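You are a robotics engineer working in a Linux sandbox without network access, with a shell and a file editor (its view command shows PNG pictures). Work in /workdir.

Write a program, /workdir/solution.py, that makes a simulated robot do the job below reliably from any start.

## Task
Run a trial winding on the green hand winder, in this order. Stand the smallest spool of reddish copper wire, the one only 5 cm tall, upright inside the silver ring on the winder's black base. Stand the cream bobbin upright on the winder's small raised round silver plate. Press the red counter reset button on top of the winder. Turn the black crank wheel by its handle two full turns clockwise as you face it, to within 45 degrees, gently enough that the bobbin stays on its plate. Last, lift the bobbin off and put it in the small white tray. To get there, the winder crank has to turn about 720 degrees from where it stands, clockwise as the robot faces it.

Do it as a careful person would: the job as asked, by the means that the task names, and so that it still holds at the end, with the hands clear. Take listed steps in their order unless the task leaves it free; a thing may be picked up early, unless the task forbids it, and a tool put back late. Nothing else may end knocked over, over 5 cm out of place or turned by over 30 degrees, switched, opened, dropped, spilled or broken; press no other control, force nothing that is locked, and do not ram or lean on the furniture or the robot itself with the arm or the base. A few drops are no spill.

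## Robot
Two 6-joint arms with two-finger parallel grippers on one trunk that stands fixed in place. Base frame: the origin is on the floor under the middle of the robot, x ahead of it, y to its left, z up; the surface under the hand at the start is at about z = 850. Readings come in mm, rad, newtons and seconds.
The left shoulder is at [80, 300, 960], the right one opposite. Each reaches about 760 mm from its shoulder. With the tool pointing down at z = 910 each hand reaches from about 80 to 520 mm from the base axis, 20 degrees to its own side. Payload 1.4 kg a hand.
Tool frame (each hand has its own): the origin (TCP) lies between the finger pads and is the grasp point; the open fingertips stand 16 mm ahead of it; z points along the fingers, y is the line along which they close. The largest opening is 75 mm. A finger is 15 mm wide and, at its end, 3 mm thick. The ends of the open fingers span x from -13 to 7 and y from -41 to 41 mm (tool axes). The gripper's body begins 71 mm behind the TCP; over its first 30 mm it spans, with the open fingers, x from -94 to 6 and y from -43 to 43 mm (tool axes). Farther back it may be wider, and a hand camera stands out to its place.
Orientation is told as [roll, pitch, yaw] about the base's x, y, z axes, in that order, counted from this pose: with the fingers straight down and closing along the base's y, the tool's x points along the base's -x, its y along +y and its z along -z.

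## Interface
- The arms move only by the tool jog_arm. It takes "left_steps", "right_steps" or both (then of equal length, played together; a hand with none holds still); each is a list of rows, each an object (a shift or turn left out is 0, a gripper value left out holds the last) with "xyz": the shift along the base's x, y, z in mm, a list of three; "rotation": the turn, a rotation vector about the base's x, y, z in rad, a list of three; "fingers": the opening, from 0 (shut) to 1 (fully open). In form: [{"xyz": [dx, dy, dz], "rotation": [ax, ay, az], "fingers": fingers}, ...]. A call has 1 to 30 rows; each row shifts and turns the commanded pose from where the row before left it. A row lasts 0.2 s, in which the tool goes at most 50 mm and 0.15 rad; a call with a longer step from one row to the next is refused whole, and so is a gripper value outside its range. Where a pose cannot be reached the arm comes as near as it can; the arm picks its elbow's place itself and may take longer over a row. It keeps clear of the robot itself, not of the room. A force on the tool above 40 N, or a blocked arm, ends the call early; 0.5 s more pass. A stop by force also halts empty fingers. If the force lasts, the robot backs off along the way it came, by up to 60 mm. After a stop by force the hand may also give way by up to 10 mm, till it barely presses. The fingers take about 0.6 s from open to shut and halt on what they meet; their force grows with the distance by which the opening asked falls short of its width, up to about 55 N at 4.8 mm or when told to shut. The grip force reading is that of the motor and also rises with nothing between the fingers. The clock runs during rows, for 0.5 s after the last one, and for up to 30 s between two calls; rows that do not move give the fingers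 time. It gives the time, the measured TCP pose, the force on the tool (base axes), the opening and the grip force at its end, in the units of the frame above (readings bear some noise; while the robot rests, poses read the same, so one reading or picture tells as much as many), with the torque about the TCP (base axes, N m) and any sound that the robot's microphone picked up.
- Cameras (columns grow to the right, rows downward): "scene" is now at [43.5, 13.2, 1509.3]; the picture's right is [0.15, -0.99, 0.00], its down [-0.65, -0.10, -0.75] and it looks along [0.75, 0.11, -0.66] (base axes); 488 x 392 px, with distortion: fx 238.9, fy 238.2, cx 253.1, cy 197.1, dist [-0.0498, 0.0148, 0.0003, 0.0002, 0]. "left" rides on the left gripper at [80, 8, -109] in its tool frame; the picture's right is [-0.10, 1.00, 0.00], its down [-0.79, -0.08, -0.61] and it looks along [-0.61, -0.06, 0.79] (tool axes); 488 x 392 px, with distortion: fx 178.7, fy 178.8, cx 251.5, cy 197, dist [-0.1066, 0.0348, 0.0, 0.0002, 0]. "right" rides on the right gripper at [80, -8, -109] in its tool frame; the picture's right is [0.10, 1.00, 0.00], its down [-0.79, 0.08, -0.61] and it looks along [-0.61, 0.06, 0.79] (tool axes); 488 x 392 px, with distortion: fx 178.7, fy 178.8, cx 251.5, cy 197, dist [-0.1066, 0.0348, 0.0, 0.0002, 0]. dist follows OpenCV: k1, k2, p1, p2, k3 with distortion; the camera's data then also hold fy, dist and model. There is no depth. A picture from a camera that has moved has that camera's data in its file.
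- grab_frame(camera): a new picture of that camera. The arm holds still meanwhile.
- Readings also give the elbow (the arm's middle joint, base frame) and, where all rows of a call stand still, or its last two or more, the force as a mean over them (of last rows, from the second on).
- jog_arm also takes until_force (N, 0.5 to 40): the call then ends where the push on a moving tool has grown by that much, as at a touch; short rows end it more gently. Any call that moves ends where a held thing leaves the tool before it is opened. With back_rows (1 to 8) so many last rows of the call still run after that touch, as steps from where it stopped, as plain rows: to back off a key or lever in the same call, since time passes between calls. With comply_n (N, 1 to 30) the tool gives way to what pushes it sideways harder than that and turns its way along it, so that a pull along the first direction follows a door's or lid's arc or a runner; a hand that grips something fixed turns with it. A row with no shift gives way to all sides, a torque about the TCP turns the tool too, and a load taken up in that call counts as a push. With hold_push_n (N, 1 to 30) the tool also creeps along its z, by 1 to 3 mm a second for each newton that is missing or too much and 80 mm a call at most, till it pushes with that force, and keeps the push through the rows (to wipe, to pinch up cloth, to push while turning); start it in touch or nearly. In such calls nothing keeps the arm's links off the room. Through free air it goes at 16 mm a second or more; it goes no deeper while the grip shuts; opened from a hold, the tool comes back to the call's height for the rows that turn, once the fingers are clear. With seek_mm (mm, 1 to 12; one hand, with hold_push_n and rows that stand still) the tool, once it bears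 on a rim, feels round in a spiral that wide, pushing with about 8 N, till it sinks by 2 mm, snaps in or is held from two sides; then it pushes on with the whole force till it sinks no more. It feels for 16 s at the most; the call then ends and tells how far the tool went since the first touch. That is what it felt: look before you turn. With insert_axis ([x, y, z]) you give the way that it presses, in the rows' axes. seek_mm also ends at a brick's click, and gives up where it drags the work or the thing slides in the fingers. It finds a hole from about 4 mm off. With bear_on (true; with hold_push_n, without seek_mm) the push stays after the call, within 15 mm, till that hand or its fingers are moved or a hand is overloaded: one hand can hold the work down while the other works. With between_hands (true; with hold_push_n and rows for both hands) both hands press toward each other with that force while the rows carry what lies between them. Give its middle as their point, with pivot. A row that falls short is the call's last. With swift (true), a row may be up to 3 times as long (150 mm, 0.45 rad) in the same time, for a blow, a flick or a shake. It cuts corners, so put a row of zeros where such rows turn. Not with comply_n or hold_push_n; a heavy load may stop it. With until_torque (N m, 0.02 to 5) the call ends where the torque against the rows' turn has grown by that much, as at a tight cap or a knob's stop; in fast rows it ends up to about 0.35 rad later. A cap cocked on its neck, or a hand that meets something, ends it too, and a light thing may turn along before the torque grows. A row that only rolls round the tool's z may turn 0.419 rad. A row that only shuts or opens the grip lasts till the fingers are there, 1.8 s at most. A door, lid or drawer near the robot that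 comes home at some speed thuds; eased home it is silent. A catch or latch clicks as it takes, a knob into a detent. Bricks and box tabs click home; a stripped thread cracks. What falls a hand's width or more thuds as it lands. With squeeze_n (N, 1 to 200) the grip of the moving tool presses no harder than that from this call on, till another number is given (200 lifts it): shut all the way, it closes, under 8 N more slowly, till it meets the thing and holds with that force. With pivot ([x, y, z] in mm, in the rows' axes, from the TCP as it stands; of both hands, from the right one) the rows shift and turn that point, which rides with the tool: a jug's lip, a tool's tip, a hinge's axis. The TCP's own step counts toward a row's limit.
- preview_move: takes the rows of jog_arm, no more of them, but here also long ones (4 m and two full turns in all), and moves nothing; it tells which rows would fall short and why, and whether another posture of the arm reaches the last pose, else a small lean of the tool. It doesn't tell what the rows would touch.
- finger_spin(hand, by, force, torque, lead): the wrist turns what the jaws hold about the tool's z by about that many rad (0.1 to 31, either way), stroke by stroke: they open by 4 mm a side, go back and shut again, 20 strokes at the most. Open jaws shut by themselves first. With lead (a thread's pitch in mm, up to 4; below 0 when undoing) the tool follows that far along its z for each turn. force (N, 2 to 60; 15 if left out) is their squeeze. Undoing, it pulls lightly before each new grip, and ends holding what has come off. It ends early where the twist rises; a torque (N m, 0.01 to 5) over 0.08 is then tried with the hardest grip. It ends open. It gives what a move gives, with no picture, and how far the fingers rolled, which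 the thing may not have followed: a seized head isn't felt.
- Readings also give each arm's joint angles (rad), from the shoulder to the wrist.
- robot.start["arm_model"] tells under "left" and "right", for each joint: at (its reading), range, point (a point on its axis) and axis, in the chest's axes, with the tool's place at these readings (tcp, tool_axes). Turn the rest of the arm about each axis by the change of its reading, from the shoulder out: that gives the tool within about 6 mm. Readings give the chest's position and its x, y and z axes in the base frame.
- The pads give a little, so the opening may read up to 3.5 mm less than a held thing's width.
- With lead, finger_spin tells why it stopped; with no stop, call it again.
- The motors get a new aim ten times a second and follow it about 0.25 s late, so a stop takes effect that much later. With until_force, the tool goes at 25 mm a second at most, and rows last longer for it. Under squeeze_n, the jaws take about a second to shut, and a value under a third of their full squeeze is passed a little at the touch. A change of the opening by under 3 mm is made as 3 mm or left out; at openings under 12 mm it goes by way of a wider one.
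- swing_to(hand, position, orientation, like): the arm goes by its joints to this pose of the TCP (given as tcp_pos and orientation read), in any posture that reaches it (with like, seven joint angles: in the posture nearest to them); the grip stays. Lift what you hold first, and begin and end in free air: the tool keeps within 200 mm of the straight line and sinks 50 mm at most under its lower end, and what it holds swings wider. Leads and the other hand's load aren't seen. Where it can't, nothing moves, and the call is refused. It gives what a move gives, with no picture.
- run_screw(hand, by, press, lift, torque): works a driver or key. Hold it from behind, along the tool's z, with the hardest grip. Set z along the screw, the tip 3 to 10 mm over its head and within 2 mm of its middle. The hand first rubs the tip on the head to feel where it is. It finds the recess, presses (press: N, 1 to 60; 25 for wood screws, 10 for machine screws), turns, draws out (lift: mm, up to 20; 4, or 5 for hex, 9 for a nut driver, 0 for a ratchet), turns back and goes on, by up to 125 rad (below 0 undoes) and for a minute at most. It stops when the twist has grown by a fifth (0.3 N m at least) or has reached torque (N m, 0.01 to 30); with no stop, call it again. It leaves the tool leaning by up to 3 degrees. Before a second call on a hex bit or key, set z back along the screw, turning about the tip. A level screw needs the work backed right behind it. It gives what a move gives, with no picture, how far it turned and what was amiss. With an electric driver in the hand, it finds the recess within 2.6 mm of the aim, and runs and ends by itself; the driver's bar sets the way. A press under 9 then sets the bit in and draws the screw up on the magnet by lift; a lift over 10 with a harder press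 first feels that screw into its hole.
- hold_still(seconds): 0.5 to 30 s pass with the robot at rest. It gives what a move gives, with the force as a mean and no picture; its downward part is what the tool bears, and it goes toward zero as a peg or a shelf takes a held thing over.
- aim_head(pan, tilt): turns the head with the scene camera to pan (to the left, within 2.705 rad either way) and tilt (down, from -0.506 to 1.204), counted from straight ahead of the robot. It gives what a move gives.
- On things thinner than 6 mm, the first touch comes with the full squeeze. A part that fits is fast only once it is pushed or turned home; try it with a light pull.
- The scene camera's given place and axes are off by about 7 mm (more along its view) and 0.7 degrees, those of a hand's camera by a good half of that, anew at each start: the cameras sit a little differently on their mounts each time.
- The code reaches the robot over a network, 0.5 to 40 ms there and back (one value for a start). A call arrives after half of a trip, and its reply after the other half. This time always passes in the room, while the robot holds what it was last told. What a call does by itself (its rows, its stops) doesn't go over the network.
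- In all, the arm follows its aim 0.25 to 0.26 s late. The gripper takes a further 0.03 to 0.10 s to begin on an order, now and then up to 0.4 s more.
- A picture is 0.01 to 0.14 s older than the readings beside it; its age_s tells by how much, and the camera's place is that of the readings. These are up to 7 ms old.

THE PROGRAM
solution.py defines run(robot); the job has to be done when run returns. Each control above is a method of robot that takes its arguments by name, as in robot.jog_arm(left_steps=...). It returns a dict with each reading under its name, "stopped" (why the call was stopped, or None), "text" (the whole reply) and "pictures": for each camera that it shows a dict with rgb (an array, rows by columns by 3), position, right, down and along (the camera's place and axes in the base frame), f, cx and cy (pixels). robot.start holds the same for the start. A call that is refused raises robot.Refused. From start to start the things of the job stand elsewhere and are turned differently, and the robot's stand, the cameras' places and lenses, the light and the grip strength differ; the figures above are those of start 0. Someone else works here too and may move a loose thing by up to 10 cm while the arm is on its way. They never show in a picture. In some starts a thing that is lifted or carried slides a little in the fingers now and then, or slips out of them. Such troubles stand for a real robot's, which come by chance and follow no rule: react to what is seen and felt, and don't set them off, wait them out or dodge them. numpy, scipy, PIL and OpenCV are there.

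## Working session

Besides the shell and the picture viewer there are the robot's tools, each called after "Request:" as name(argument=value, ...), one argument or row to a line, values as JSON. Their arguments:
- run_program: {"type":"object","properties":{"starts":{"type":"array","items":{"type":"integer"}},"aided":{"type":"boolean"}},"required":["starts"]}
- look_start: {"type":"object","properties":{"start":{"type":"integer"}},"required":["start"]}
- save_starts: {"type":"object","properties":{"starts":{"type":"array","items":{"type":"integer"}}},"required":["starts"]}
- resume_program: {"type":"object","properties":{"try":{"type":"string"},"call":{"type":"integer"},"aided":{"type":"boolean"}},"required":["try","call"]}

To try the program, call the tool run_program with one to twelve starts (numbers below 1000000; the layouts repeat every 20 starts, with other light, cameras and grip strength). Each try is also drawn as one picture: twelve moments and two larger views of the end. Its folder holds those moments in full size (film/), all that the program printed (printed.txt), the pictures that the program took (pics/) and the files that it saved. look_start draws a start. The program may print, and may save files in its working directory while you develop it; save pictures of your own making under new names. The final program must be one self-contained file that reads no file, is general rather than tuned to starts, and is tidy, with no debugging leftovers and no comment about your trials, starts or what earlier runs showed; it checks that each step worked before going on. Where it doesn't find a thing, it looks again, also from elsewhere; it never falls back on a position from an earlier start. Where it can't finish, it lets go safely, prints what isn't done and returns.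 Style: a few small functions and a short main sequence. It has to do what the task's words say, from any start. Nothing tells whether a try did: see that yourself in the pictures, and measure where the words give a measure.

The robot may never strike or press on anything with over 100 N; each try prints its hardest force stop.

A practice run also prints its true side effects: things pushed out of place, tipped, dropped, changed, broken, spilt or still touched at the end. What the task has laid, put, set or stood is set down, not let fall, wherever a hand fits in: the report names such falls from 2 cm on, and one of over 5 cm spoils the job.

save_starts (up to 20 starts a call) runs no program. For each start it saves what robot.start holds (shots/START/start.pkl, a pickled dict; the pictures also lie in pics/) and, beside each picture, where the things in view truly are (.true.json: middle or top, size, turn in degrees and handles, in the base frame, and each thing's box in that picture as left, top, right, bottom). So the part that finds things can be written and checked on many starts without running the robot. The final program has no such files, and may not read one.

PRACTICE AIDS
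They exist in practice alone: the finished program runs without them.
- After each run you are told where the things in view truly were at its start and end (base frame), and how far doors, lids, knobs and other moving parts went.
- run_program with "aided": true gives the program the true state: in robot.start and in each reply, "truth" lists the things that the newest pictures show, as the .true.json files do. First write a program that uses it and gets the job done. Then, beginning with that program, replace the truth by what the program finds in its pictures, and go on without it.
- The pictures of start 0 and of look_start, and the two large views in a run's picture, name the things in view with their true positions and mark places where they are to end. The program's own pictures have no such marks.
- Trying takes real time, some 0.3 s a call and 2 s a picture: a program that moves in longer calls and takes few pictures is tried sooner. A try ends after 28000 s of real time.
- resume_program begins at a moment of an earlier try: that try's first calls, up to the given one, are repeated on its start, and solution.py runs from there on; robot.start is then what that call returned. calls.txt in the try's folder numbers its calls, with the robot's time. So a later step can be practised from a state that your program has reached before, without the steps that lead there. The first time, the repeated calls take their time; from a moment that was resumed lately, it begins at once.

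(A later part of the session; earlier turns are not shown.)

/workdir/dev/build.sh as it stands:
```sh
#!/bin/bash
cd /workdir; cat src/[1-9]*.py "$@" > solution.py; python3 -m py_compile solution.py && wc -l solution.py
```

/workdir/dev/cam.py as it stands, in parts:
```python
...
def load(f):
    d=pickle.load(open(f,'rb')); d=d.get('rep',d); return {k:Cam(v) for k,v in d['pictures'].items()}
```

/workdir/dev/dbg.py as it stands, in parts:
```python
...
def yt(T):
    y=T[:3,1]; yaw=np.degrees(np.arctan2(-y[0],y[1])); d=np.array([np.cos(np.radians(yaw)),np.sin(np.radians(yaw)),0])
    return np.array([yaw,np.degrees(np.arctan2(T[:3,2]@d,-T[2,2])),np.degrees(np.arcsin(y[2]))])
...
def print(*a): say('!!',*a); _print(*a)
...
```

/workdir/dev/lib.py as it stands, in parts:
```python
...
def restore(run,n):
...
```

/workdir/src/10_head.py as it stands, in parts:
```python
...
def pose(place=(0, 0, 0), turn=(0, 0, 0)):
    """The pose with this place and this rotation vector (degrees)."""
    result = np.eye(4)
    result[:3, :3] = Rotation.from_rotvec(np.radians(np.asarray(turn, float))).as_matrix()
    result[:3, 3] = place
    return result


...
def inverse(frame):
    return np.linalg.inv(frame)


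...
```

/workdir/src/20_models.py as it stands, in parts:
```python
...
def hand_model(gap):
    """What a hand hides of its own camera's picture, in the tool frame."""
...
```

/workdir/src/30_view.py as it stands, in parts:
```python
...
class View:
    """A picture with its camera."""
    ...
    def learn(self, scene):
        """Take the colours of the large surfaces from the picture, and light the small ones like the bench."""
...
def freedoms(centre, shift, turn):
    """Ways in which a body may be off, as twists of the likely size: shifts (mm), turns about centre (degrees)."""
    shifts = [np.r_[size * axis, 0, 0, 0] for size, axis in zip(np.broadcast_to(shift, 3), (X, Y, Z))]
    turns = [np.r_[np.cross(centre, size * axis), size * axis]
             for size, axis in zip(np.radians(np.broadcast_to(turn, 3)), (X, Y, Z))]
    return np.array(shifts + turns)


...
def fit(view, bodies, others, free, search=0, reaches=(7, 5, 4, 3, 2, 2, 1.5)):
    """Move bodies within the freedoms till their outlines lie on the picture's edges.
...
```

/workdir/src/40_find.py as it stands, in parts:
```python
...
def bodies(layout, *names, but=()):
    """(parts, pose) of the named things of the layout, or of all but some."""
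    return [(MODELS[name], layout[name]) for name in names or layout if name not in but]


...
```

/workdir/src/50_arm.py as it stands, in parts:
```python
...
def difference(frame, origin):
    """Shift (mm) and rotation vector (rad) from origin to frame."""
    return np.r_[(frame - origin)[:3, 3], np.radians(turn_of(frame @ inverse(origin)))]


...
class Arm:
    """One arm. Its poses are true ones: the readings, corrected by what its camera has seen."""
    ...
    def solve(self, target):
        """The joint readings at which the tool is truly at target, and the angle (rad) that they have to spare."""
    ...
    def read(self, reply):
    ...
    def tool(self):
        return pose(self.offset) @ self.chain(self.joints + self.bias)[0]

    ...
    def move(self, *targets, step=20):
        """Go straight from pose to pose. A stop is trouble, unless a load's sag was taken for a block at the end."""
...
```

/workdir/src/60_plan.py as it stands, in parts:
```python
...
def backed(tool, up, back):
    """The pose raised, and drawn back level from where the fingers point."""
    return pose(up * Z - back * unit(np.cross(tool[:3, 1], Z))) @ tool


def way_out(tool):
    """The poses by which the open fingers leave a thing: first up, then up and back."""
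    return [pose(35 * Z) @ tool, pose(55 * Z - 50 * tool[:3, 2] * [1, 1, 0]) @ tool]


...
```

```bash
cd /workdir; grep -n -B14 -A22 "STOP" runs/029_start71/log.txt | cut -c1-180
```

```text
38-[55 85s] look right 0.40 tool [486.2  67.2 907. ] [15.5 55.5  0.2] corr [-2.2  3.8 -1.9] [ 0.1 -0.4 -0.3]
39-[55 85s]    see bobbin 0.67 257 shift [-2.   2.4 -1.2] lean 0.5 err [-4.1  1.  -0. ] tilt 0 (n55)
40-[58 88s] look right 0.42 tool [486.7  68.7 884.7] [15.9 55.3  0.2] corr [ 1.2  1.8 -0.4] [ 0.  -0.2 -0.4]
41-[58 88s]    see bobbin 0.57 255 shift [ 1.1  1.8 -0.9] lean 0.5 err [-3.   2.9 -0.9] tilt 0 (n58)
42-[61 94s] == set_down right plate
43-[63 95s] look right 0.37 tool [485.   65.8 913. ] [15.9 54.1 -0.4] corr [-0.7 -1.  -0.2] [-0.1  0.1 -0. ]
44-[63 95s]    load bobbin 0.07 210 gap 54.3 top in tool [-7.8  0.2 -1.5] lean 1.3 err [-6.1  0.4 19.6] tilt 9 (n63)
45-[66 103s] look right 0.51 tool [675.  -21.  988.4] [25.2 64.9  1. ] corr [ 3.2 -5.6  0.7] [ 0.5 -0.1  0.3]
46-[66 103s]    load bobbin 0.03 227 gap 54.3 top in tool [-7.8  0.2 -1.5] lean 10.0 err [-7.3 -4.7 18.9] tilt 19 (n66)
47-[71 109s]    settle 5 1.5 7.25 [3.4 0.4 4.2] [ 0.5 -1.2 -0.1]
48-[73 110s] look right 0.39 tool [675.1 -14.1 969.8] [25.  65.1 -0.3] corr [-0.2  1.9  0.9] [-0.2  0.   0.2]
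49-[73 110s]    load bobbin 0.02 180 gap 54.3 top in tool [-7.8  0.2 -1.5] lean 10.2 err [-5.1 -3.  19.3] tilt 12 (n73)
50-[77 114s] look right 0.38 tool [672.3 -15.5 969.3] [24.8 64.6 -0.1] corr [-0.8  0.9  1.2] [-0. -0.  0.]
51-[77 114s]    load bobbin 0.02 187 gap 54.3 top in tool [-7.8  0.2 -1.5] lean 9.7 err [-5.  -2.4 18.8] tilt 10 (n77)
52:[80 122s] STOP stopped in row 7 (right hand): the arm was blocked; the commanded pose is now the measured one
53-[80 122s] !! Trouble: stopped in row 7 (right hand): the arm was blocked; the commanded pose is now the measured one
54-[80 122s] == free_hands
55-[87 138s] head (-0.1, 0.85) True
56-[87 138s]    locate tray True [ 373.9 -107.4  867.9] lean 0 err [-0.2 -1.6  0.9] tilt 0 (n87)
57-[87 138s] == deliver spool ring
58-[87 138s] == deliver bobbin plate
59-[87 138s] == set_down right plate
60-[89 139s] look right 0.00 tool [ 330.  -488.3 1025.2] [-35.   20.5  -0.1] corr [ 0.1 -0.1  0.1] [-0.  0. -0.]
61-[89 139s]    load bobbin 0.03 197 gap 54.3 top in tool [-7.8  0.2 -1.5] lean 34.5 err [ 4.6 -9.  11.2] tilt 41 (n89)
62-[93 150s] look right 0.48 tool [672.3 -20.4 988.7] [24.6 64.5  0.2] corr [ 1.  -2.4 -2.8] [ 0.2  0.  -0.3]
63-[93 150s]    load bobbin 0.03 187 gap 54.3 top in tool [-7.8  0.2 -1.5] lean 9.5 err [-2.1 -1.3 18.1] tilt 2 (n93)
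64-[97 154s] look right 0.39 tool [673.  -16.2 964.9] [24.8 64.1 -0.4] corr [-0.3 -0.1 -0. ] [-0.3  0.2 -0. ]
65-[97 154s]    load bobbin 0.51 212 gap 54.3 top in tool [6.5 0.3 7.2] lean 13.8 err [0.3 0.4 2. ] tilt 1 (n97)
66-[102 159s]    settle 5 1.5 7.25 [-0.9 -0.8 -1. ] [0.2 0.3 0.2]
67-[104 160s] look right 0.42 tool [665.3 -17.2 979. ] [25.4 63.7  0.4] corr [-1.4  3.3  0.2] [0.1 0.  0.3]
68-[104 160s]    load bobbin 0.62 287 gap 54.3 top in tool [ 6.2  0.4 11.4] lean 4.3 err [ 0.9  0.2 -0.1] tilt 4 (n104)
69-[111 170s] look right 0.41 tool [ 631.9  -36.7 1026.3] [24.5 64.2 -0.2] corr [0.1 0.3 0.2] [ 0.1  0.  -0. ]
70-[111 170s]    see bobbin 0.49 192 shift [-2.1 -2.8  0.5] lean 0.2 err [-0.1  0.2  0.5] tilt 0 (n111)
71-[111 170s] == press_button
72-[117 187s] mount left True [0.  5.1 3.2]
73-[120 189s] look left 0.44 tool [ 397.4  150.5 1065.3] [-25.9  55.    1.3] corr [ -2.1  14.2 -11.9] [ 2.5  2.6 -0. ]
74-[122 191s] look left 0.45 tool [ 397.7  150.4 1065.3] [-25.8  54.9   1.2] corr [ 0.3 -0.1  0. ] [-0.  0.  0.]
```

```bash
cd /workdir; grep -v "^\[.*stroke" runs/029_start78/log.txt | cut -c1-170 | sed -n 76,92p; sed -n 105,124p runs/029_start78/calls.txt; cat dev/v1.py; python3 dev/v1.py 029_start78 105 116; cp dev/a.png dev/b.png; python3 dev/v1.py 029_start71 58 63 73 104
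```

```text
[116 214s] look right 0.00 tool [ 739.7 -176.5  919.9] [-13.8  64.3  -0.3] corr [ 0.8  0.3 -1.7] [ 0.1 -0.3 -0.1]
[116 214s]    find spool 0.12 lean 90
[116 214s]    locate spool False
[116 214s]    see spool 0.06 222 shift None lean 0.1 err [ 5.  -4.8 -5.2] tilt 0 (n116)
[116 214s] !! Trouble: the spool is not where it was
[116 214s] == free_hands
[123 231s] head (-0.1, 0.85) True
[123 231s]    locate tray True [ 517.9 -230.   867.5] lean 0 err [-0.9 -1.8  0.5] tilt 0 (n123)
[123 231s]    find spool 0.28 lean 90
[123 231s]    locate spool False
[123 231s]    locate bobbin True [600.  -96.  877.5] lean 90 err [-4.7  0.1  5.5] tilt 0 (n123)
[126 234s] head (0.3, 0.7) True
[126 234s]    find spool 0.27 lean 90
[126 234s]    locate spool False
[129 237s] head (-0.5, 0.75) True
[129 237s]    find spool 0.34 lean 90
[129 237s]    locate spool True [ 753.8 -167.   889.5] lean 90 err [10.  10.1  2.5] tilt 0 (n129)
105 202.3 s grab_frame
106 203.7 s hold_still
107 203.7 s grab_frame
108 205.0 s hold_still
109 205.1 s grab_frame
110 208.1 s jog_arm
111 209.1 s jog_arm
112 210.8 s jog_arm
113 211.8 s jog_arm
114 212.8 s jog_arm
115 213.8 s hold_still
116 213.8 s grab_frame
117 217.8 s hold_still
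118 221.2 s jog_arm
119 227.8 s jog_arm
120 229.0 s jog_arm
121 230.0 s aim_head
122 231.1 s hold_still
123 231.1 s grab_frame
124 232.9 s aim_head
exec(open('/workdir/dev/lib.py').read())
ims=[]
for n in sys.argv[2:]:
    d=pickle.load(open(f'/workdir/runs/{sys.argv[1]}/look{int(n):03d}.pkl','rb'))
    v=View(d['pic']); v.pose=d['pose']
    L=d['layout']; held=[(MODELS[d['load'][0]],d['tool']@d['load'][1])] if d['load'] else []
    ims.append(draw(v,bodies(L,but=['bench'])+held,bodies(L,'bench')+[(hand_model(d['gap']),d['tool'])],1.5,True))
while len(ims)%2: ims.append(0*ims[0])
cv2.imwrite('/workdir/dev/a.png',np.vstack([np.hstack(ims[i:i+2]) for i in range(0,len(ims),2)]))
```

View /workdir/dev/a.png

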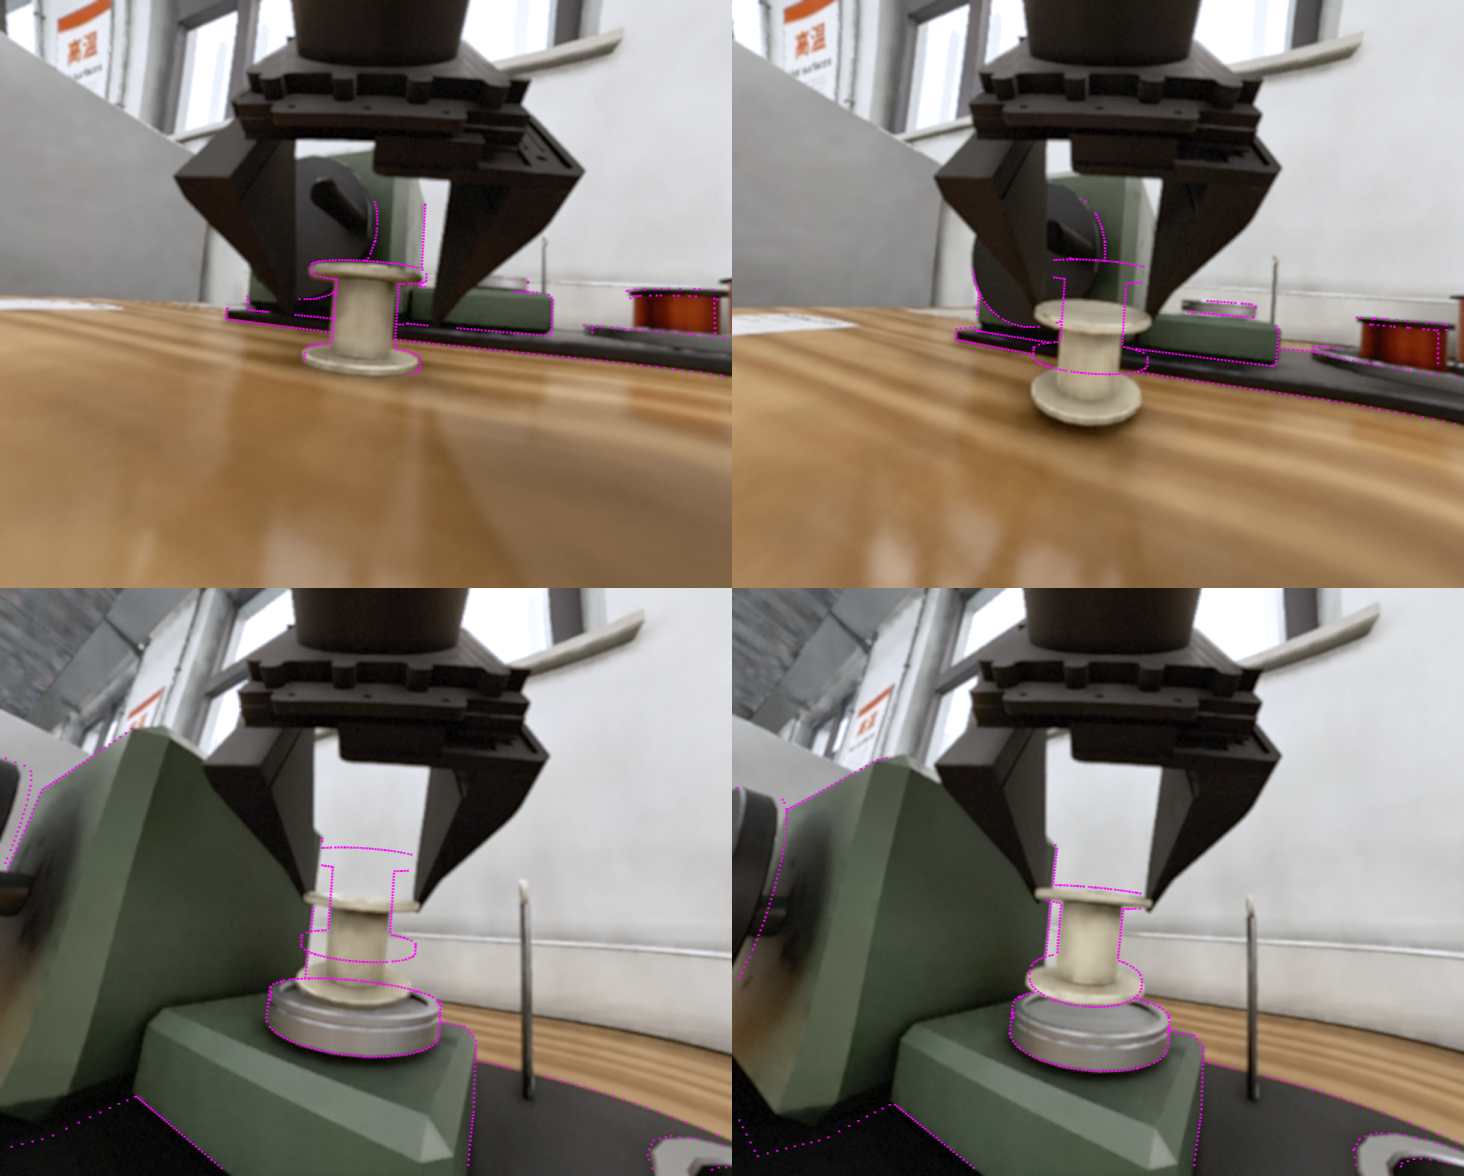

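```bash
cd /workdir; cat > dev/c2.py <<'E'
exec(open('/workdir/dev/lib.py').read())
exec(open('/workdir/dev/dbg.py').read().split('_LOG=')[0])
c=restore('029_start78',116); L=c.layout; arm=c.arms[0]
print(arm.tool[:3,3],yt(arm.tool),arm.joints*57.3, arm.solve(arm.tool)[1], arm.bias*57.3)
for dz in(-25,-20,-10,0,10,20):
    t=pose(dz*Z)@arm.tool; print(dz,arm.solve(t))
k=pickle.load(open('runs/029_start78/look116.pkl','rb')); print(k['gap'],k['truth']['copper wire spool'])
E
python3 dev/c2.py; grep -n "\[11[0-9] " runs/029_start78/log.txt | cut -c1-250; python3 dev/v1.py 029_start78 109 116
```

```text
[ 739.7 -176.5  919.9] [-13.8  64.3  -0.3] [ 14.9  75.8  18.6  27.5 116.   11.4] -0.12464277637084559 [ 0.1 -0.3 -0.1 -2.7 -0.2  1.7]
-25 (array([0.3, 1.3, 0.5, 0.3, 2. , 0.2]), np.float64(0.07405267924288089))
-20 (array([0.3, 1.3, 0.5, 0.4, 2. , 0.2]), np.float64(0.04982764835875925))
-10 (array([0.3, 1.3, 0.4, 0.4, 2. , 0.2]), np.float64(-0.01253337434150048))
0 (array([0.3, 1.3, 0.3, 0.5, 2. , 0.2]), np.float64(-0.12464277637084559))
10 (None, -inf)
20 (None, -inf)
75.0 {'name': 'copper wire spool', 'centre': [736.0, -183.0, 887.0], 'size': [56.0, 55.0, 50.0], 'yaw': 114.0, 'tilt': 0, 'foot_top_z': [862.0, 912.0], 'n': 116}
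76:[116 214s] look right 0.00 tool [ 739.7 -176.5  919.9] [-13.8  64.3  -0.3] corr [ 0.8  0.3 -1.7] [ 0.1 -0.3 -0.1]
77:[116 214s]    find spool 0.12 lean 90
78:[116 214s]    locate spool False
79:[116 214s]    see spool 0.06 222 shift None lean 0.1 err [ 5.  -4.8 -5.2] tilt 0 (n116)
80:[116 214s] !! Trouble: the spool is not where it was
81:[116 214s] == free_hands
```

View /workdir/dev/a.png

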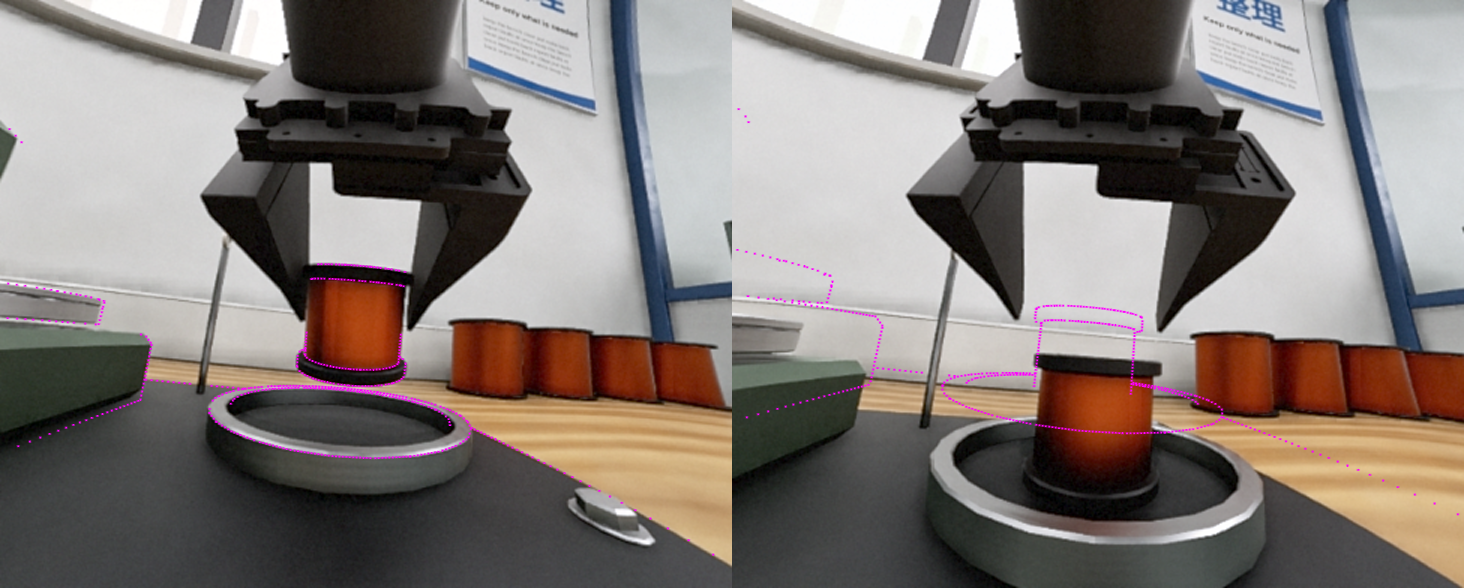

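```bash
cd /workdir; grep -n "see spool\|load spool" runs/029_start61/log.txt | cut -c1-80 | head -9; sed -n 38,52p runs/029_start61/calls.txt; ls runs/029_start78 | grep -v pkl; ls runs/029_start78/pics | sed -n 1,200p | grep "^1[01]" | head -20; cat runs/029_start78/pics/116_right.json | head -50
```

```text
17:[19 33s]    see spool 0.63 175 shift [-0.6  2.6 -0.8] lean 0.6 err [ 0.1 -0.6
19:[22 37s]    see spool 0.60 307 shift [ 0.7  0.7 -0.5] lean 0.3 err [ 0.8  0.1
21:[25 40s]    see spool 0.63 337 shift [0.2 0.8 0.2] lean 0.5 err [ 0.9  0.9 -1
24:[30 45s]    load spool 0.69 265 gap 54.4 top in tool [-5.3  0.  -1.5] lean 2.
26:[33 52s]    load spool 0.67 267 gap 54.4 top in tool [-5.5  0.3 -1.4] lean 0.
28:[36 55s]    load spool 0.63 222 gap 54.4 top in tool [-6.1  0.1 -0.1] lean 1.
30:[38 56s]    load spool 0.61 222 gap 54.4 top in tool [-6.1 -0.1  0.2] lean 1.
32:[45 66s]    see spool 0.45 170 shift [1.2 1.4 0.1] lean 1.0 err [ 0.2 -0.6  0
120:[263 454s]    see spool 0.50 142 shift [ 1.4 -0.4 -0.3] lean 1.0 err [ 1.5 -
38 56.5 s grab_frame
39 58.8 s jog_arm
40 59.5 s jog_arm
41 60.8 s jog_arm
42 61.7 s jog_arm
43 64.5 s jog_arm
44 65.5 s hold_still
45 65.6 s grab_frame
46 71.8 s jog_arm
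47 72.9 s aim_head
48 73.9 s hold_still
49 74.0 s grab_frame
50 75.2 s hold_still
51 75.3 s grab_frame
52 78.1 s jog_arm
calls.txt
film
film.png
log.txt
pics
printed.txt
solution.py
101_scene.json
101_scene.png
103_right.json
103_right.png
106_right.json
106_right.png
109_right.json
109_right.png
115_right.json
115_right.png
119_right.json
119_right.pngcat: runs/029_start78/pics/116_right.json: No such file or directory
```

```bash
cd /workdir; cat > dev/r1.py <<'E'
import pickle
np.set_printoptions(precision=2,suppress=True,linewidth=200)
def run(robot):
    class R: pass
    h=pickle.load(open('/workdir/runs/029_start78/head123.pkl','rb')) if False else None
    print(robot.start.keys()); print(robot.start['text'])
    arm=Arm(robot,'right'); arm.bias=np.radians([0.1,-0.3,-0.1,-2.7,-0.2,1.7])
    print(arm.tool[:3,3],arm.joints)
    jog=robot.jog_arm
    class Spy:
        def jog_arm(s,**k):
            for r in k['right_steps']: print(np.array(r['xyz']),np.array(r['rotation']))
            rep=jog(**k); print(rep['text']); return rep
    arm.robot=Spy()
    arm.move(*way_out(arm.tool),step=8)
    print(arm.tool[:3,3],arm.joints)
E
dev/build.sh dev/r1.py
```

```text
1478 solution.py
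```

Request:
resume_program(
  try="029_start78",
  call=113,
)

```text
start 78: the program ran to its end; ended at 213 s after 1 calls; force stops 0; side effects: none; picture: runs/030_start78/film.png
truly, at the start (base frame, mm): copper wire spool middle [508.0, -376.0, 875.0], turned 112.0 degrees; spool stand top [740.0, -185.0, 862.0], turned -90.0 degrees; coil bobbin middle [597.0, -102.0, 872.0], turned -136.0 degrees; winder plate top [730.0, -20.0, 912.0], turned -90.0 degrees; winder crank middle [622.0, 144.0, 945.0], turned to 0.0 degrees (shut 0.0, open 360.0); counting tray middle [523.0, -231.0, 867.0], turned 21.0 degrees; winding card middle [510.0, 460.0, 850.0], its own corners [[400.0, 526.0, 850.0], [410.0, 379.0, 850.0], [620.0, 394.0, 850.0], [610.0, 541.0, 850.0]], 100% lying open; bobbins drawer middle [549.0, -700.0, 708.0], slid to 0.0 (shut 0.0, open 390.0); damp stator middle [550.0, -840.0, 886.0], turned -90.0 degrees; wedges drawer middle [549.0, -700.0, 573.0], slid to 0.0 (shut 0.0, open 390.0)
truly, at the end (base frame, mm): copper wire spool middle [736.0, -183.0, 887.0], turned 114.0 degrees; spool stand top [740.0, -185.0, 862.0], turned -90.0 degrees; coil bobbin middle [597.0, -102.0, 872.0], turned -136.0 degrees; winder plate top [730.0, -20.0, 912.0], turned -90.0 degrees; winder crank middle [622.0, 144.0, 945.0], turned to 0.0 degrees (shut 0.0, open 360.0); counting tray middle [523.0, -231.0, 867.0], turned 21.0 degrees; winding spindle middle [730.0, -20.0, 908.0], turned to 0.0 degrees (shut 0.0, open 360.0); winding card middle [510.0, 460.0, 850.0], its own corners [[400.0, 526.0, 850.0], [410.0, 379.0, 850.0], [620.0, 394.0, 850.0], [610.0, 541.0, 850.0]], 100% lying open; copper wire spool middle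 [968.0, -449.0, 905.0], turned -96.0 degrees
truly, parts that move: winder crank turns from 0 (shut) to 360 (open) degrees: 0 at the start, 0 to 0 on the way, 0 at the end; bobbins drawer slides from 0 (shut) to 390 (open) mm: 0 at the start, 0 to 0 on the way, 0 at the end; wedges drawer slides from 0 (shut) to 390 (open) mm: 0 at the start, 0 to 0 on the way, 0 at the end; winding spindle turns from 0 (shut) to 360 (open) degrees: 0 at the start, 0 to 0 on the way, 0 at the end
 'arm_model'])
time_s: 211.8
left_tcp_pos: [328.6, 490.0, 1020.7]
left_orientation: [-0.002, -0.358, 0.614]
left_force: [1.0, -0.1, -0.1]
left_mean force: [0.35, -0.11, 0.37]
left_wrist_torque: [0.0, 0.03, 0.03]
left_finger_gap: 75.0
left_grasp_force: 0.0
left_joint angles: [-0.618, 0.063, 0.0, 1.599, 1.122, 1.567, -0.003]
left_elbow: [90.1, 321.1, 1223.1]
right_tcp_pos: [743.0, -184.4, 890.0]
right_orientation: [-0.108, -1.091, -0.135]
right_force: [0.5, 0.5, 0.0]
right_mean force: [0.17, 0.34, -0.01]
right_wrist_torque: [0.0, 0.01, -0.02]
right_finger_gap: 75.0
right_grasp_force: 0.2
right_joint angles: [0.262, 1.185, 0.0, 0.689, 0.232, 2.026, 0.201]
right_elbow: [315.9, -230.9, 1059.1]
right joints allow a turn about the tool's z of: [1.745, -2.269]
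chest position: [0.1, -0.1, 960.0]
chest axes: [[1.0, 0.0, 0.0], [0.0, 1.0, 0.0], [0.0, 0.0, 1.0]]
head pan, tilt: [-0.099, 0.852]
[ 750.5  -179.38  902.51] [0.26 1.18 0.69 0.23 2.03 0.2 ]
[0.25 0.07 9.19] [ 0. -0.  0.]
[ 0.52  0.14 14.37] [ 0.   -0.01  0.  ]
[-0.07 -0.02  7.  ] [-0.  0. -0.]
[-0.09 -0.02  7.  ] [ 0. -0.  0.]
[-0.79 -0.21 -7.74] [-0.01  0.02  0.  ]
[-3.03  1.65  6.65] [ 0.   -0.01 -0.  ]
[-3.03  1.65  6.65] [ 0.   -0.01 -0.  ]
[-3.19  0.73  1.42] [-0. -0.  0.]
[-3.19  0.73  1.42] [-0. -0.  0.]
[-3.19  0.73  1.42] [-0. -0.  0.]
[-3.19  0.73  1.42] [-0. -0.  0.]
[-3.18  0.73  1.42] [-0. -0.  0.]
[-3.18  0.73  1.42] [-0. -0.  0.]
[-6.36  1.46  2.85] [-0. -0.  0.]
[-6.35  1.46  2.85] [-0. -0.  0.]
[-6.35  1.46  2.85] [-0. -0.  0.]
time_s: 212.8
left_tcp_pos: [328.6, 490.1, 1020.7]
left_orientation: [-0.002, -0.358, 0.614]
left_force: [0.5, 0.4, 0.3]
left_wrist_torque: [0.0, 0.04, 0.02]
left_finger_gap: 75.0
left_grasp_force: 0.0
left_joint angles: [-0.618, 0.063, 0.0, 1.599, 1.122, 1.567, -0.003]
left_elbow: [90.1, 321.1, 1223.1]
right_tcp_pos: [747.2, -185.2, 912.3]
right_orientation: [-0.125, -1.068, -0.119]
right_force: [6.4, 2.6, -1.9]
right_wrist_torque: [-0.07, 0.1, -0.05]
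right_finger_gap: 75.0
right_grasp_force: 0.0
right_joint angles: [0.258, 1.312, 0.0, 0.332, 0.487, 2.025, 0.199]
right_elbow: [325.9, -229.0, 1028.1]
right hand out of reach, approached as far as the arm can: row 2 (row 2: the arm is stretched; short by 8.0 mm and 0.0 rad)
right joints allow a turn about the tool's z of: [0.175, 0.0]
chest position: [0.1, -0.1, 960.0]
chest axes: [[1.0, 0.0, 0.0], [0.0, 1.0, 0.0], [0.0, 0.0, 1.0]]
head pan, tilt: [-0.099, 0.852]
[ 754.7  -180.2   924.65] [0.26 1.31 0.34 0.48 2.02 0.2 ]
```

```bash
cd /workdir; cat > dev/c3.py <<'E'
exec(open('/workdir/dev/lib.py').read())
exec(open('/workdir/dev/dbg.py').read().split('_LOG=')[0])
d=pickle.load(open('runs/029_start78/look116.pkl','rb')); L=d['layout']
v=View(d['pic']); raw=v.pose.copy(); v.pose=d['pose']; print('raw vs used',difference(raw,v.pose)[:3],np.degrees(difference(raw,v.pose)[3:]), d['pic'].get('age_s'))
hand=[(hand_model(75),d['tool'])]
v.learn(bodies(L)+hand)
for s in(30,44,60):
    m,sc,ln=fit(v,bodies(L,'winder'),bodies(L,but=['winder'])+hand,freedoms(d['tool'][:3,3],15,6),s)
    t=inverse(m)@d['tool']; print(s,sc,ln,t[:3,3],yt(t))
d=pickle.load(open('runs/029_start78/look109.pkl','rb'));v=View(d['pic']); raw=v.pose.copy(); v.pose=d['pose']; print('raw vs used',difference(raw,v.pose)[:3],np.degrees(difference(raw,v.pose)[3:]), d['pic'].get('age_s'))
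E
python3 dev/c3.py; grep -l "out of reach" runs/*/printed.txt runs/*/log.txt 2>/dev/null | head
```

```text
raw vs used [  4.2 -12.2  -3.7] [-2.4  3.5  0.5] 0.037
30 0.22880904930271778 377.5 [ 739.2 -169.8  940.2] [-17.6  70.4   0.6]
44 0.18883067991561672 387.5 [ 738.1 -166.3  940.6] [-13.8  70.4  -0.2]
60 0.19644282984512704 377.5 [ 738.2 -165.7  940.7] [-14.   70.3  -0.3]
raw vs used [  3.9 -12.2  -3.7] [-2.4  3.4  0.4] 0.036
runs/030_start78/printed.txt
```

```bash
cd /workdir; cat > dev/r1.py <<'E'
np.set_printoptions(precision=2,suppress=True,linewidth=200)
def yt(T):
    y=T[:3,1]; yaw=np.degrees(np.arctan2(-y[0],y[1])); d=np.array([np.cos(np.radians(yaw)),np.sin(np.radians(yaw)),0])
    return np.array([yaw,np.degrees(np.arctan2(T[:3,2]@d,-T[2,2])),np.degrees(np.arcsin(y[2]))])
def run(robot):
    W=pose((650,150,850)); L=dict(winder=W,handle=W,bench=W,button=W,spool=pose((736,-183,862)))
    arm=Arm(robot,'right'); arm.bias=np.radians([0.1,-0.3,-0.1,-2.7,-0.2,1.7])
    def look():
        for i in range(2):
            b=arm.tool; v=arm.look(L,search=44 if i==0 else 14,doubt=1.5); print('%.2f'%v.score,b[:3,3],yt(b),'->',arm.tool[:3,3],yt(arm.tool),np.degrees(arm.bias),arm.joints,arm.force)
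    look()
    arm.move(*way_out(arm.tool),step=8)
    look()
    arm.command=arm.reading
    arm.move(backed(arm.tool,0,15),step=8); look()
    arm.move(backed(arm.tool,10,15),step=8); look()
E
dev/build.sh dev/r1.py
```

```text
1478 solution.py
```

Request:
resume_program(
  try="029_start78",
  call=113,
)

```text
start 78: the program ran to its end; ended at 226 s after 19 calls; force stops 0; side effects: none; picture: runs/031_start78/film.png
truly, at the start (base frame, mm): copper wire spool middle [508.0, -376.0, 875.0], turned 112.0 degrees; spool stand top [740.0, -185.0, 862.0], turned -90.0 degrees; coil bobbin middle [597.0, -102.0, 872.0], turned -136.0 degrees; winder plate top [730.0, -20.0, 912.0], turned -90.0 degrees; winder crank middle [622.0, 144.0, 945.0], turned to 0.0 degrees (shut 0.0, open 360.0); counting tray middle [523.0, -231.0, 867.0], turned 21.0 degrees; winding card middle [510.0, 460.0, 850.0], its own corners [[400.0, 526.0, 850.0], [410.0, 379.0, 850.0], [620.0, 394.0, 850.0], [610.0, 541.0, 850.0]], 100% lying open; bobbins drawer middle [549.0, -700.0, 708.0], slid to 0.0 (shut 0.0, open 390.0); damp stator middle [550.0, -840.0, 886.0], turned -90.0 degrees; wedges drawer middle [549.0, -700.0, 573.0], slid to 0.0 (shut 0.0, open 390.0)
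truly, at the end (base frame, mm): copper wire spool middle [736.0, -184.0, 887.0], turned 115.0 degrees; spool stand top [740.0, -185.0, 862.0], turned -90.0 degrees; coil bobbin middle [597.0, -102.0, 872.0], turned -136.0 degrees; winder plate top [730.0, -20.0, 912.0], turned -90.0 degrees; winder crank middle [622.0, 144.0, 945.0], turned to 0.0 degrees (shut 0.0, open 360.0); counting tray middle [503.0, -242.0, 867.0], turned 28.0 degrees; winding spindle middle [730.0, -20.0, 908.0], turned to 0.0 degrees (shut 0.0, open 360.0); winding card middle [510.0, 460.0, 850.0], its own corners [[400.0, 526.0, 850.0], [410.0, 379.0, 850.0], [620.0, 394.0, 850.0], [610.0, 541.0, 850.0]], 100% lying open; copper wire spool middle [968.0, -449.0, 905.0], turned -96.0 degrees
truly, parts that move: winder crank turns from 0 (shut) to 360 (open) degrees: 0 at the start, 0 to 0 on the way, 0 at the end; bobbins drawer slides from 0 (shut) to 390 (open) mm: 0 at the start, 0 to 0 on the way, 0 at the end; wedges drawer slides from 0 (shut) to 390 (open) mm: 0 at the start, 0 to 0 on the way, 0 at the end; winding spindle turns from 0 (shut) to 360 (open) degrees: 0 at the start, 0 to 0 on the way, 0 at the end
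0.41 [ 750.5  -179.38  902.51] [-13.76  65.34   0.25] -> [ 731.11 -183.79  902.21] [-13.85  64.97   0.22] [ 0.12 -0.42 -0.04 -2.21 -0.18  1.91] [0.26 1.18 0.69 0.23 2.03 0.2 ] [-0.1  0.5  0.8]
0.39 [ 731.11 -183.79  902.21] [-13.85  64.97   0.22] -> [ 732.15 -183.57  902.27] [-13.68  65.04   0.25] [ 0.11 -0.4  -0.04 -2.34 -0.33  1.81] [0.26 1.18 0.69 0.23 2.03 0.2 ] [-0.1  0.3 -0.7]
0.00 [ 737.01 -183.89  923.85] [-13.69  63.9   -0.32] -> [ 737.11 -184.    922.47] [-13.64  64.    -0.26] [ 0.11 -0.4  -0.04 -2.34 -0.33  1.81] [0.26 1.3  0.37 0.46 2.02 0.2 ] [ 8.8  2.4 -1.6]
0.55 [ 737.11 -184.    922.47] [-13.64  64.    -0.26] -> [ 728.4  -182.1   917.24] [-14.05  64.03  -0.42] [ 0.25 -0.27  0.07 -2.92  0.15  1.95] [0.26 1.31 0.36 0.47 2.02 0.2 ] [ 8.   2.7 -2.2]
0.30 [ 721.17 -178.44  950.84] [-13.86  68.67   2.6 ] -> [ 728.51 -181.82  919.98] [-11.52  62.06  -0.17] [ 0.01  0.05  0.39  0.16 -2.45  1.28] [0.27 1.08 0.75 0.26 2.02 0.21] [-12.   -3.6  -1.5]
0.00 [ 728.51 -181.82  919.98] [-11.52  62.06  -0.17] -> [ 729.96 -181.4   923.58] [-11.56  62.57   0.04] [ 0.01  0.05  0.39  0.16 -2.45  1.28] [0.27 1.08 0.75 0.26 2.03 0.21] [-11.   -3.7  -1.9]
0.38 [ 715.93 -180.17  922.93] [-11.69  61.41  -0.89] -> [ 712.53 -178.26  943.47] [-14.58  65.22   0.33] [ 0.16 -0.41 -0.13 -2.23  0.58  2.28] [0.28 1.01 0.86 0.24 2.04 0.21] [ 4.  -0.1 -0.3]
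0.66 [ 712.53 -178.26  943.47] [-14.58  65.22   0.33] -> [ 712.59 -178.2   943.56] [-14.56  65.34   0.35] [ 0.17 -0.4  -0.13 -2.38  0.65  2.23] [0.28 1.01 0.86 0.24 2.04 0.21] [3.9 0.  0.5]
```

```bash
cd /workdir; ls runs/031_start78/pics/*.png; python3 - <<'E'
import cv2,glob,numpy as np,json
fs=sorted(glob.glob('runs/031_start78/pics/*right.png'))[-8:]
fs=[fs[1],fs[2],fs[3],fs[4],fs[7],'runs/029_start78/pics/119_right.png']
print(fs)
for f in fs: j=json.load(open(f[:-3]+'json')); print({k:j[k] for k in j if k in('position','along','age_s')})
ims=[cv2.imread(f)[::-1,::-1] for f in fs]
cv2.imwrite('dev/a.png',np.vstack([np.hstack(ims[:3]),np.hstack(ims[3:])]))
E
ls runs/029_start78/pics | grep png | sed -n 28,42p
```

```text
runs/031_start78/pics/136_right.png
runs/031_start78/pics/138_right.png
runs/031_start78/pics/141_right.png
runs/031_start78/pics/143_right.png
runs/031_start78/pics/146_right.png
runs/031_start78/pics/149_right.png
runs/031_start78/pics/152_right.png
runs/031_start78/pics/154_right.png
['runs/031_start78/pics/138_right.png', 'runs/031_start78/pics/141_right.png', 'runs/031_start78/pics/143_right.png', 'runs/031_start78/pics/146_right.png', 'runs/031_start78/pics/154_right.png', 'runs/029_start78/pics/119_right.png']
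{'position': [609.4, -163.7, 869.4], 'along': [0.9721, -0.1572, 0.1744], 'age_s': 0.025}
{'position': [614.3, -164.2, 891.9], 'along': [0.9753, -0.1569, 0.156], 'age_s': 0.035}
{'position': [613.5, -164.6, 889.9], 'along': [0.9761, -0.1574, 0.1499], 'age_s': 0.031}
{'position': [600.5, -162.4, 904.7], 'along': [0.9699, -0.158, 0.1854], 'age_s': 0.025}
{'position': [587.5, -160.6, 909.6], 'along': [0.9723, -0.1562, 0.1741], 'age_s': 0.016}
{'position': [566.0, -151.3, 953.5], 'along': [0.9766, -0.1473, 0.1569], 'age_s': 0.029}
101_scene.png
103_right.png
106_right.png
109_right.png
115_right.png
119_right.png
122_right.png
124_right.png
126_right.png
134_right.png
142_scene.png
145_scene.png
148_scene.png
151_right.png
154_right.png
```

View /workdir/dev/a.png

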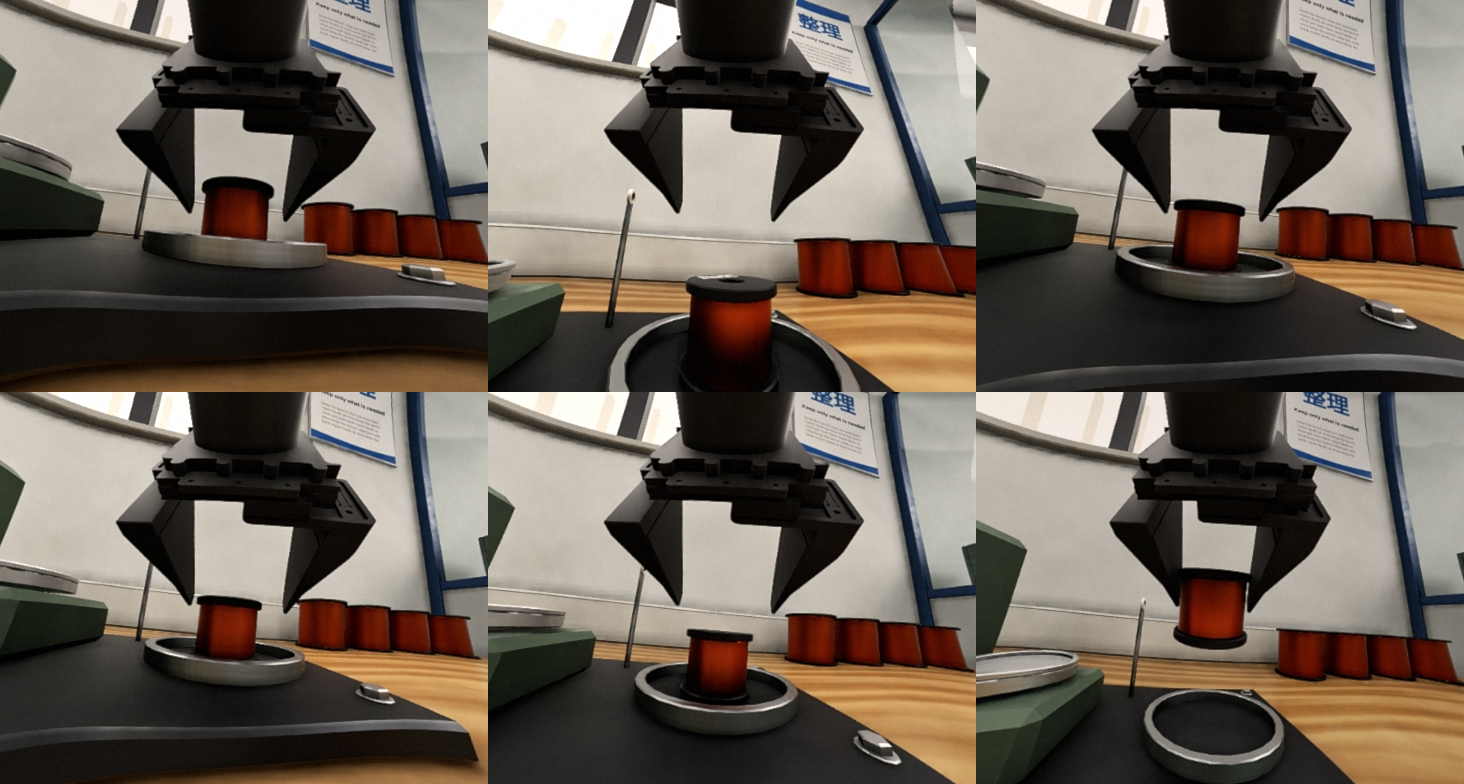

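```bash
cd /workdir; cat dev/t7.py; time python3 dev/t7.py 2>&1 | cut -c1-220
```

```text
exec(open('/workdir/dev/lib.py').read())
exec(open('/workdir/dev/dbg.py').read().split('_LOG=')[0])
from multiprocessing import Pool
if len(sys.argv)>1: PINCH[:]=eval(sys.argv[1])
def job(s):
    r=R(); r.start=pickle.load(open(f'/workdir/shots/{s}/start.pkl','rb')); L=truth(s); c=Cell(r); c.layout=L; t=time.time()
    for a in c.arms: a.calibrated=True
    o='%2d'%s
    for name,where in(('spool','ring'),('bobbin','plate'),('bobbin','tray')):
        o+=' |'; spot=seat(L,name,where)
        a,T=choose_grasp(c,name,where); g=standing(name,T,L[name]); cost,q=plan_set_down(a,L,name,g,spot,np.inf); ob=bodies(L,but=[name])
        o+=' %s %3.0f/%2.0f r%2.0f s%.2f'%(a.side[0],*yt(T)[:2],min(99,clearances(a,[T],ob,75)[0]),min(.99,a.solve(T)[1]))
        if q:
            T=set_down_pose(g,spot,*q[1:]); o+=' >%2d %3.0f/%2.0f r%2.0f s%.2f'%(*q,min(99,clearances(a,[T],ob,75)[0]),min(.99,a.solve(T)[1]))
        else: o+=' -------- relay ------'
        L[name]=pose(spot)
    return o+' %.0fs'%(time.time()-t)
with Pool(2) as p: print('\n'.join(p.map(job,[s for s in range(20) if s!=3])))
 0 | r  10/52 r15 s0.84 > 0   5/52 r10 s0.48 | r   8/55 r13 s0.99 >12  19/67 r23 s0.43 | r  19/70 r18 s0.45 > 9  -9/61 r10 s0.30 9s
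 1 | r   0/55 r15 s0.50 > 0   1/55 r10 s0.99 | r   1/52 r13 s0.57 > 0  16/52 r16 s0.69 | r  16/58 r17 s0.67 > 3 -20/55 r16 s0.31 3s
 2 | r   4/55 r 7 s0.52 > 0  14/55 r10 s0.39 | l -30/55 r13 s0.99 >21   2/76 r20 s0.41 | l  -6/76 r 8 s0.37 >15 -43/61 r12 s0.55 17s
 4 | r   6/55 r15 s0.50 > 0  10/55 r10 s0.94 | r  64/55 r13 s0.89 > 0  24/55 r17 s0.45 | r  24/61 r17 s0.43 > 3 -23/58 r15 s0.29 5s
 5 | r  23/55 r15 s0.99 > 0  14/55 r10 s0.40 | r  19/55 r10 s0.54 >24  26/79 r20 s0.47 | l  -6/76 r 8 s0.37 >15 -45/61 r12 s0.81 10s
 6 | r  10/55 r15 s0.60 > 0  10/55 r10 s0.93 | r  -1/55 r11 s0.99 > 0  24/55 r17 s0.47 | r  24/61 r17 s0.43 > 3   5/58 r15 s0.33 4s
 7 | r   1/55 r15 s0.38 > 0  15/55 r10 s0.86 | l -39/55 r13 s0.74 > 0 -16/55 r11 s0.39 | l   0/67 r15 s0.51 > 6 -47/61 r 9 s0.98 8s
 8 | r  32/55 r14 s0.93 > 0  10/55 r10 s0.50 | r  35/55 r13 s0.99 >18  23/73 r25 s0.48 | r  23/76 r13 s0.42 >15 -24/61 r12 s0.34 9s
 9 | r   2/55 r 9 s0.32 > 0  10/55 r10 s0.50 | r  28/55 r13 s0.41 >18  23/73 r25 s0.48 | r  23/76 r13 s0.42 >15  43/61 r10 s0.75 13s
10 | r  -3/55 r15 s0.48 > 0  15/55 r10 s0.86 | l -36/55 r13 s0.83 > 9   0/64 r15 s0.46 | l   0/67 r15 s0.51 > 6 -43/61 r 9 s0.99 9s
11 | r  24/43 r10 s0.94 > 0  10/43 r10 s0.55 | r  16/55 r13 s0.99 > 0  32/55 r17 s0.44 | r  24/61 r17 s0.43 > 3  -9/58 r12 s0.30 4s
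12 | r  19/55 r15 s0.74 > 0  10/55 r10 s0.92 | r  69/55 r10 s0.99 > 0  24/55 r17 s0.48 | r  24/61 r17 s0.43 > 3  66/58 r15 s0.32 4s
13 | r  -1/55 r15 s0.42 > 0  27/55 r10 s0.73 | l -36/55 r13 s0.67 > 0   4/55 r11 s0.55 | l  -4/61 r11 s0.59 > 3 -48/58 r 9 s0.99 10s
14 | r -15/55 r15 s0.72 > 0   6/55 r10 s0.98 | r  33/55 r13 s0.73 > 0  20/55 r17 s0.63 | r  20/61 r17 s0.63 > 3 -36/58 r15 s0.31 3s
15 | r  -2/55 r 9 s0.82 > 0   5/55 r10 s0.59 | r  25/55 r13 s0.69 >12  19/67 r23 s0.44 | r  19/70 r18 s0.45 > 9 -42/61 r10 s0.31 9s
16 | r  34/55 r15 s0.99 > 0  14/55 r10 s0.41 | r  41/55 r11 s0.90 >24  26/79 r20 s0.47 | l  -6/76 r 8 s0.37 >15  10/61 r12 s0.34 14s
17 | r  17/52 r21 s0.31 > 0  15/52 r10 s0.77 | l -36/55 r13 s0.33 > 9   0/64 r15 s0.46 | l   0/67 r15 s0.51 > 6 -47/61 r 9 s0.44 9s
18 | r -10/58 r 8 s0.41 > 6 -14/64 r 8 s0.41 | r  20/55 r 8 s0.99 >18  23/73 r25 s0.48 | r  23/76 r13 s0.42 >15 -40/61 r11 s0.81 17s
19 | r -16/52 r11 s0.71 > 0  15/52 r10 s0.77 | l -45/58 r 6 s0.49 > 0  -8/58 r10 s0.54 | l   0/67 r15 s0.51 > 6 -98/61 r 9 s0.55 9s
real	1m29.807s
user	2m46.329s
sys	0m0.088s
```

```bash
cd /workdir; cat > dev/el.py <<'E'
exec(open('/workdir/dev/lib.py').read())
rows=[]
for run in sorted(glob.glob('runs/02[5-9]_*')):
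    hs=sorted(glob.glob(run+'/head*.pkl'))
    if not hs: continue
    r=R(); r.start=pickle.load(open('shots/%d/start.pkl'%(int(run.split('start')[1])%20),'rb'))
    for f in sorted(glob.glob(run+'/look*.pkl')):
        d=pickle.load(open(f,'rb')); a=Arm(r,d['side']); v=View(d['pic'])
        # reading pose from the picture's camera
        M=pose((80,8*a.outward,-109)); 
        if d['mount'] is None: continue
        M[:3,:3]=d['mount'][:3,:3]; rd=v.pose@inverse(M)
        j,_=a.solve(rd)
        e=difference(d['tool'],d['before'])
        rows.append((0.3 if j is None else j[2],np.linalg.norm(e[:3]),np.degrees(np.linalg.norm(e[3:])),run,f[-7:-4]))
el=np.array([r[0] for r in rows]); c=np.array([r[1] for r in rows])
for a,b in((0,.45),(.45,.55),(.55,.65),(.65,.75),(.75,.9),(.9,1.2),(1.2,3)):
    m=(el>=a)&(el<b); print(a,b,m.sum(),np.percentile(c[m],[50,90,100]) if m.any() else '')
for r in sorted(rows)[:25]: print('%.2f %.1f %.1f %s %s'%r)
E
python3 dev/el.py
```

```text
0 0.45 2 [5.1 7.6 8.3]
0.45 0.55 0 
0.55 0.65 14 [1.9 4.5 6.6]
0.65 0.75 60 [ 2.7  6.  10. ]
0.75 0.9 214 [ 2.   5.2 10.7]
0.9 1.2 412 [ 1.9  5.4 12.4]
1.2 3 1098 [ 2.   6.1 33. ]
0.37 1.9 0.3 runs/029_start78 116
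0.41 8.3 0.6 runs/027_start58 232
0.57 4.5 0.9 runs/028_start78 037
0.57 0.9 0.5 runs/028_start78 042
0.57 2.2 0.7 runs/028_start78 040
0.57 4.3 0.9 runs/027_start58 262
0.57 1.1 0.2 runs/027_start58 264
0.60 0.1 0.1 runs/029_start78 109
0.60 0.1 0.1 runs/029_start78 107
0.60 6.6 0.5 runs/029_start78 105
0.61 0.1 0.0 runs/027_start58 267
0.61 0.2 0.0 runs/027_start58 269
0.62 4.1 0.4 runs/027_start58 259
0.62 3.3 1.2 runs/029_start69 244
0.63 4.3 1.1 runs/027_start56 034
0.64 1.5 0.3 runs/027_start58 249
0.65 5.0 0.5 runs/028_start82 248
0.67 4.4 0.7 runs/028_start76 247
0.67 3.8 0.2 runs/027_start65 078
0.67 1.8 0.5 runs/025_start36 243
0.67 2.3 0.7 runs/026_start52 236
0.68 3.8 1.2 runs/028_start56 034
0.68 1.7 0.2 runs/028_start76 237
0.68 1.2 0.5 runs/029_start64 234
0.68 1.6 1.0 runs/029_start66 258
```

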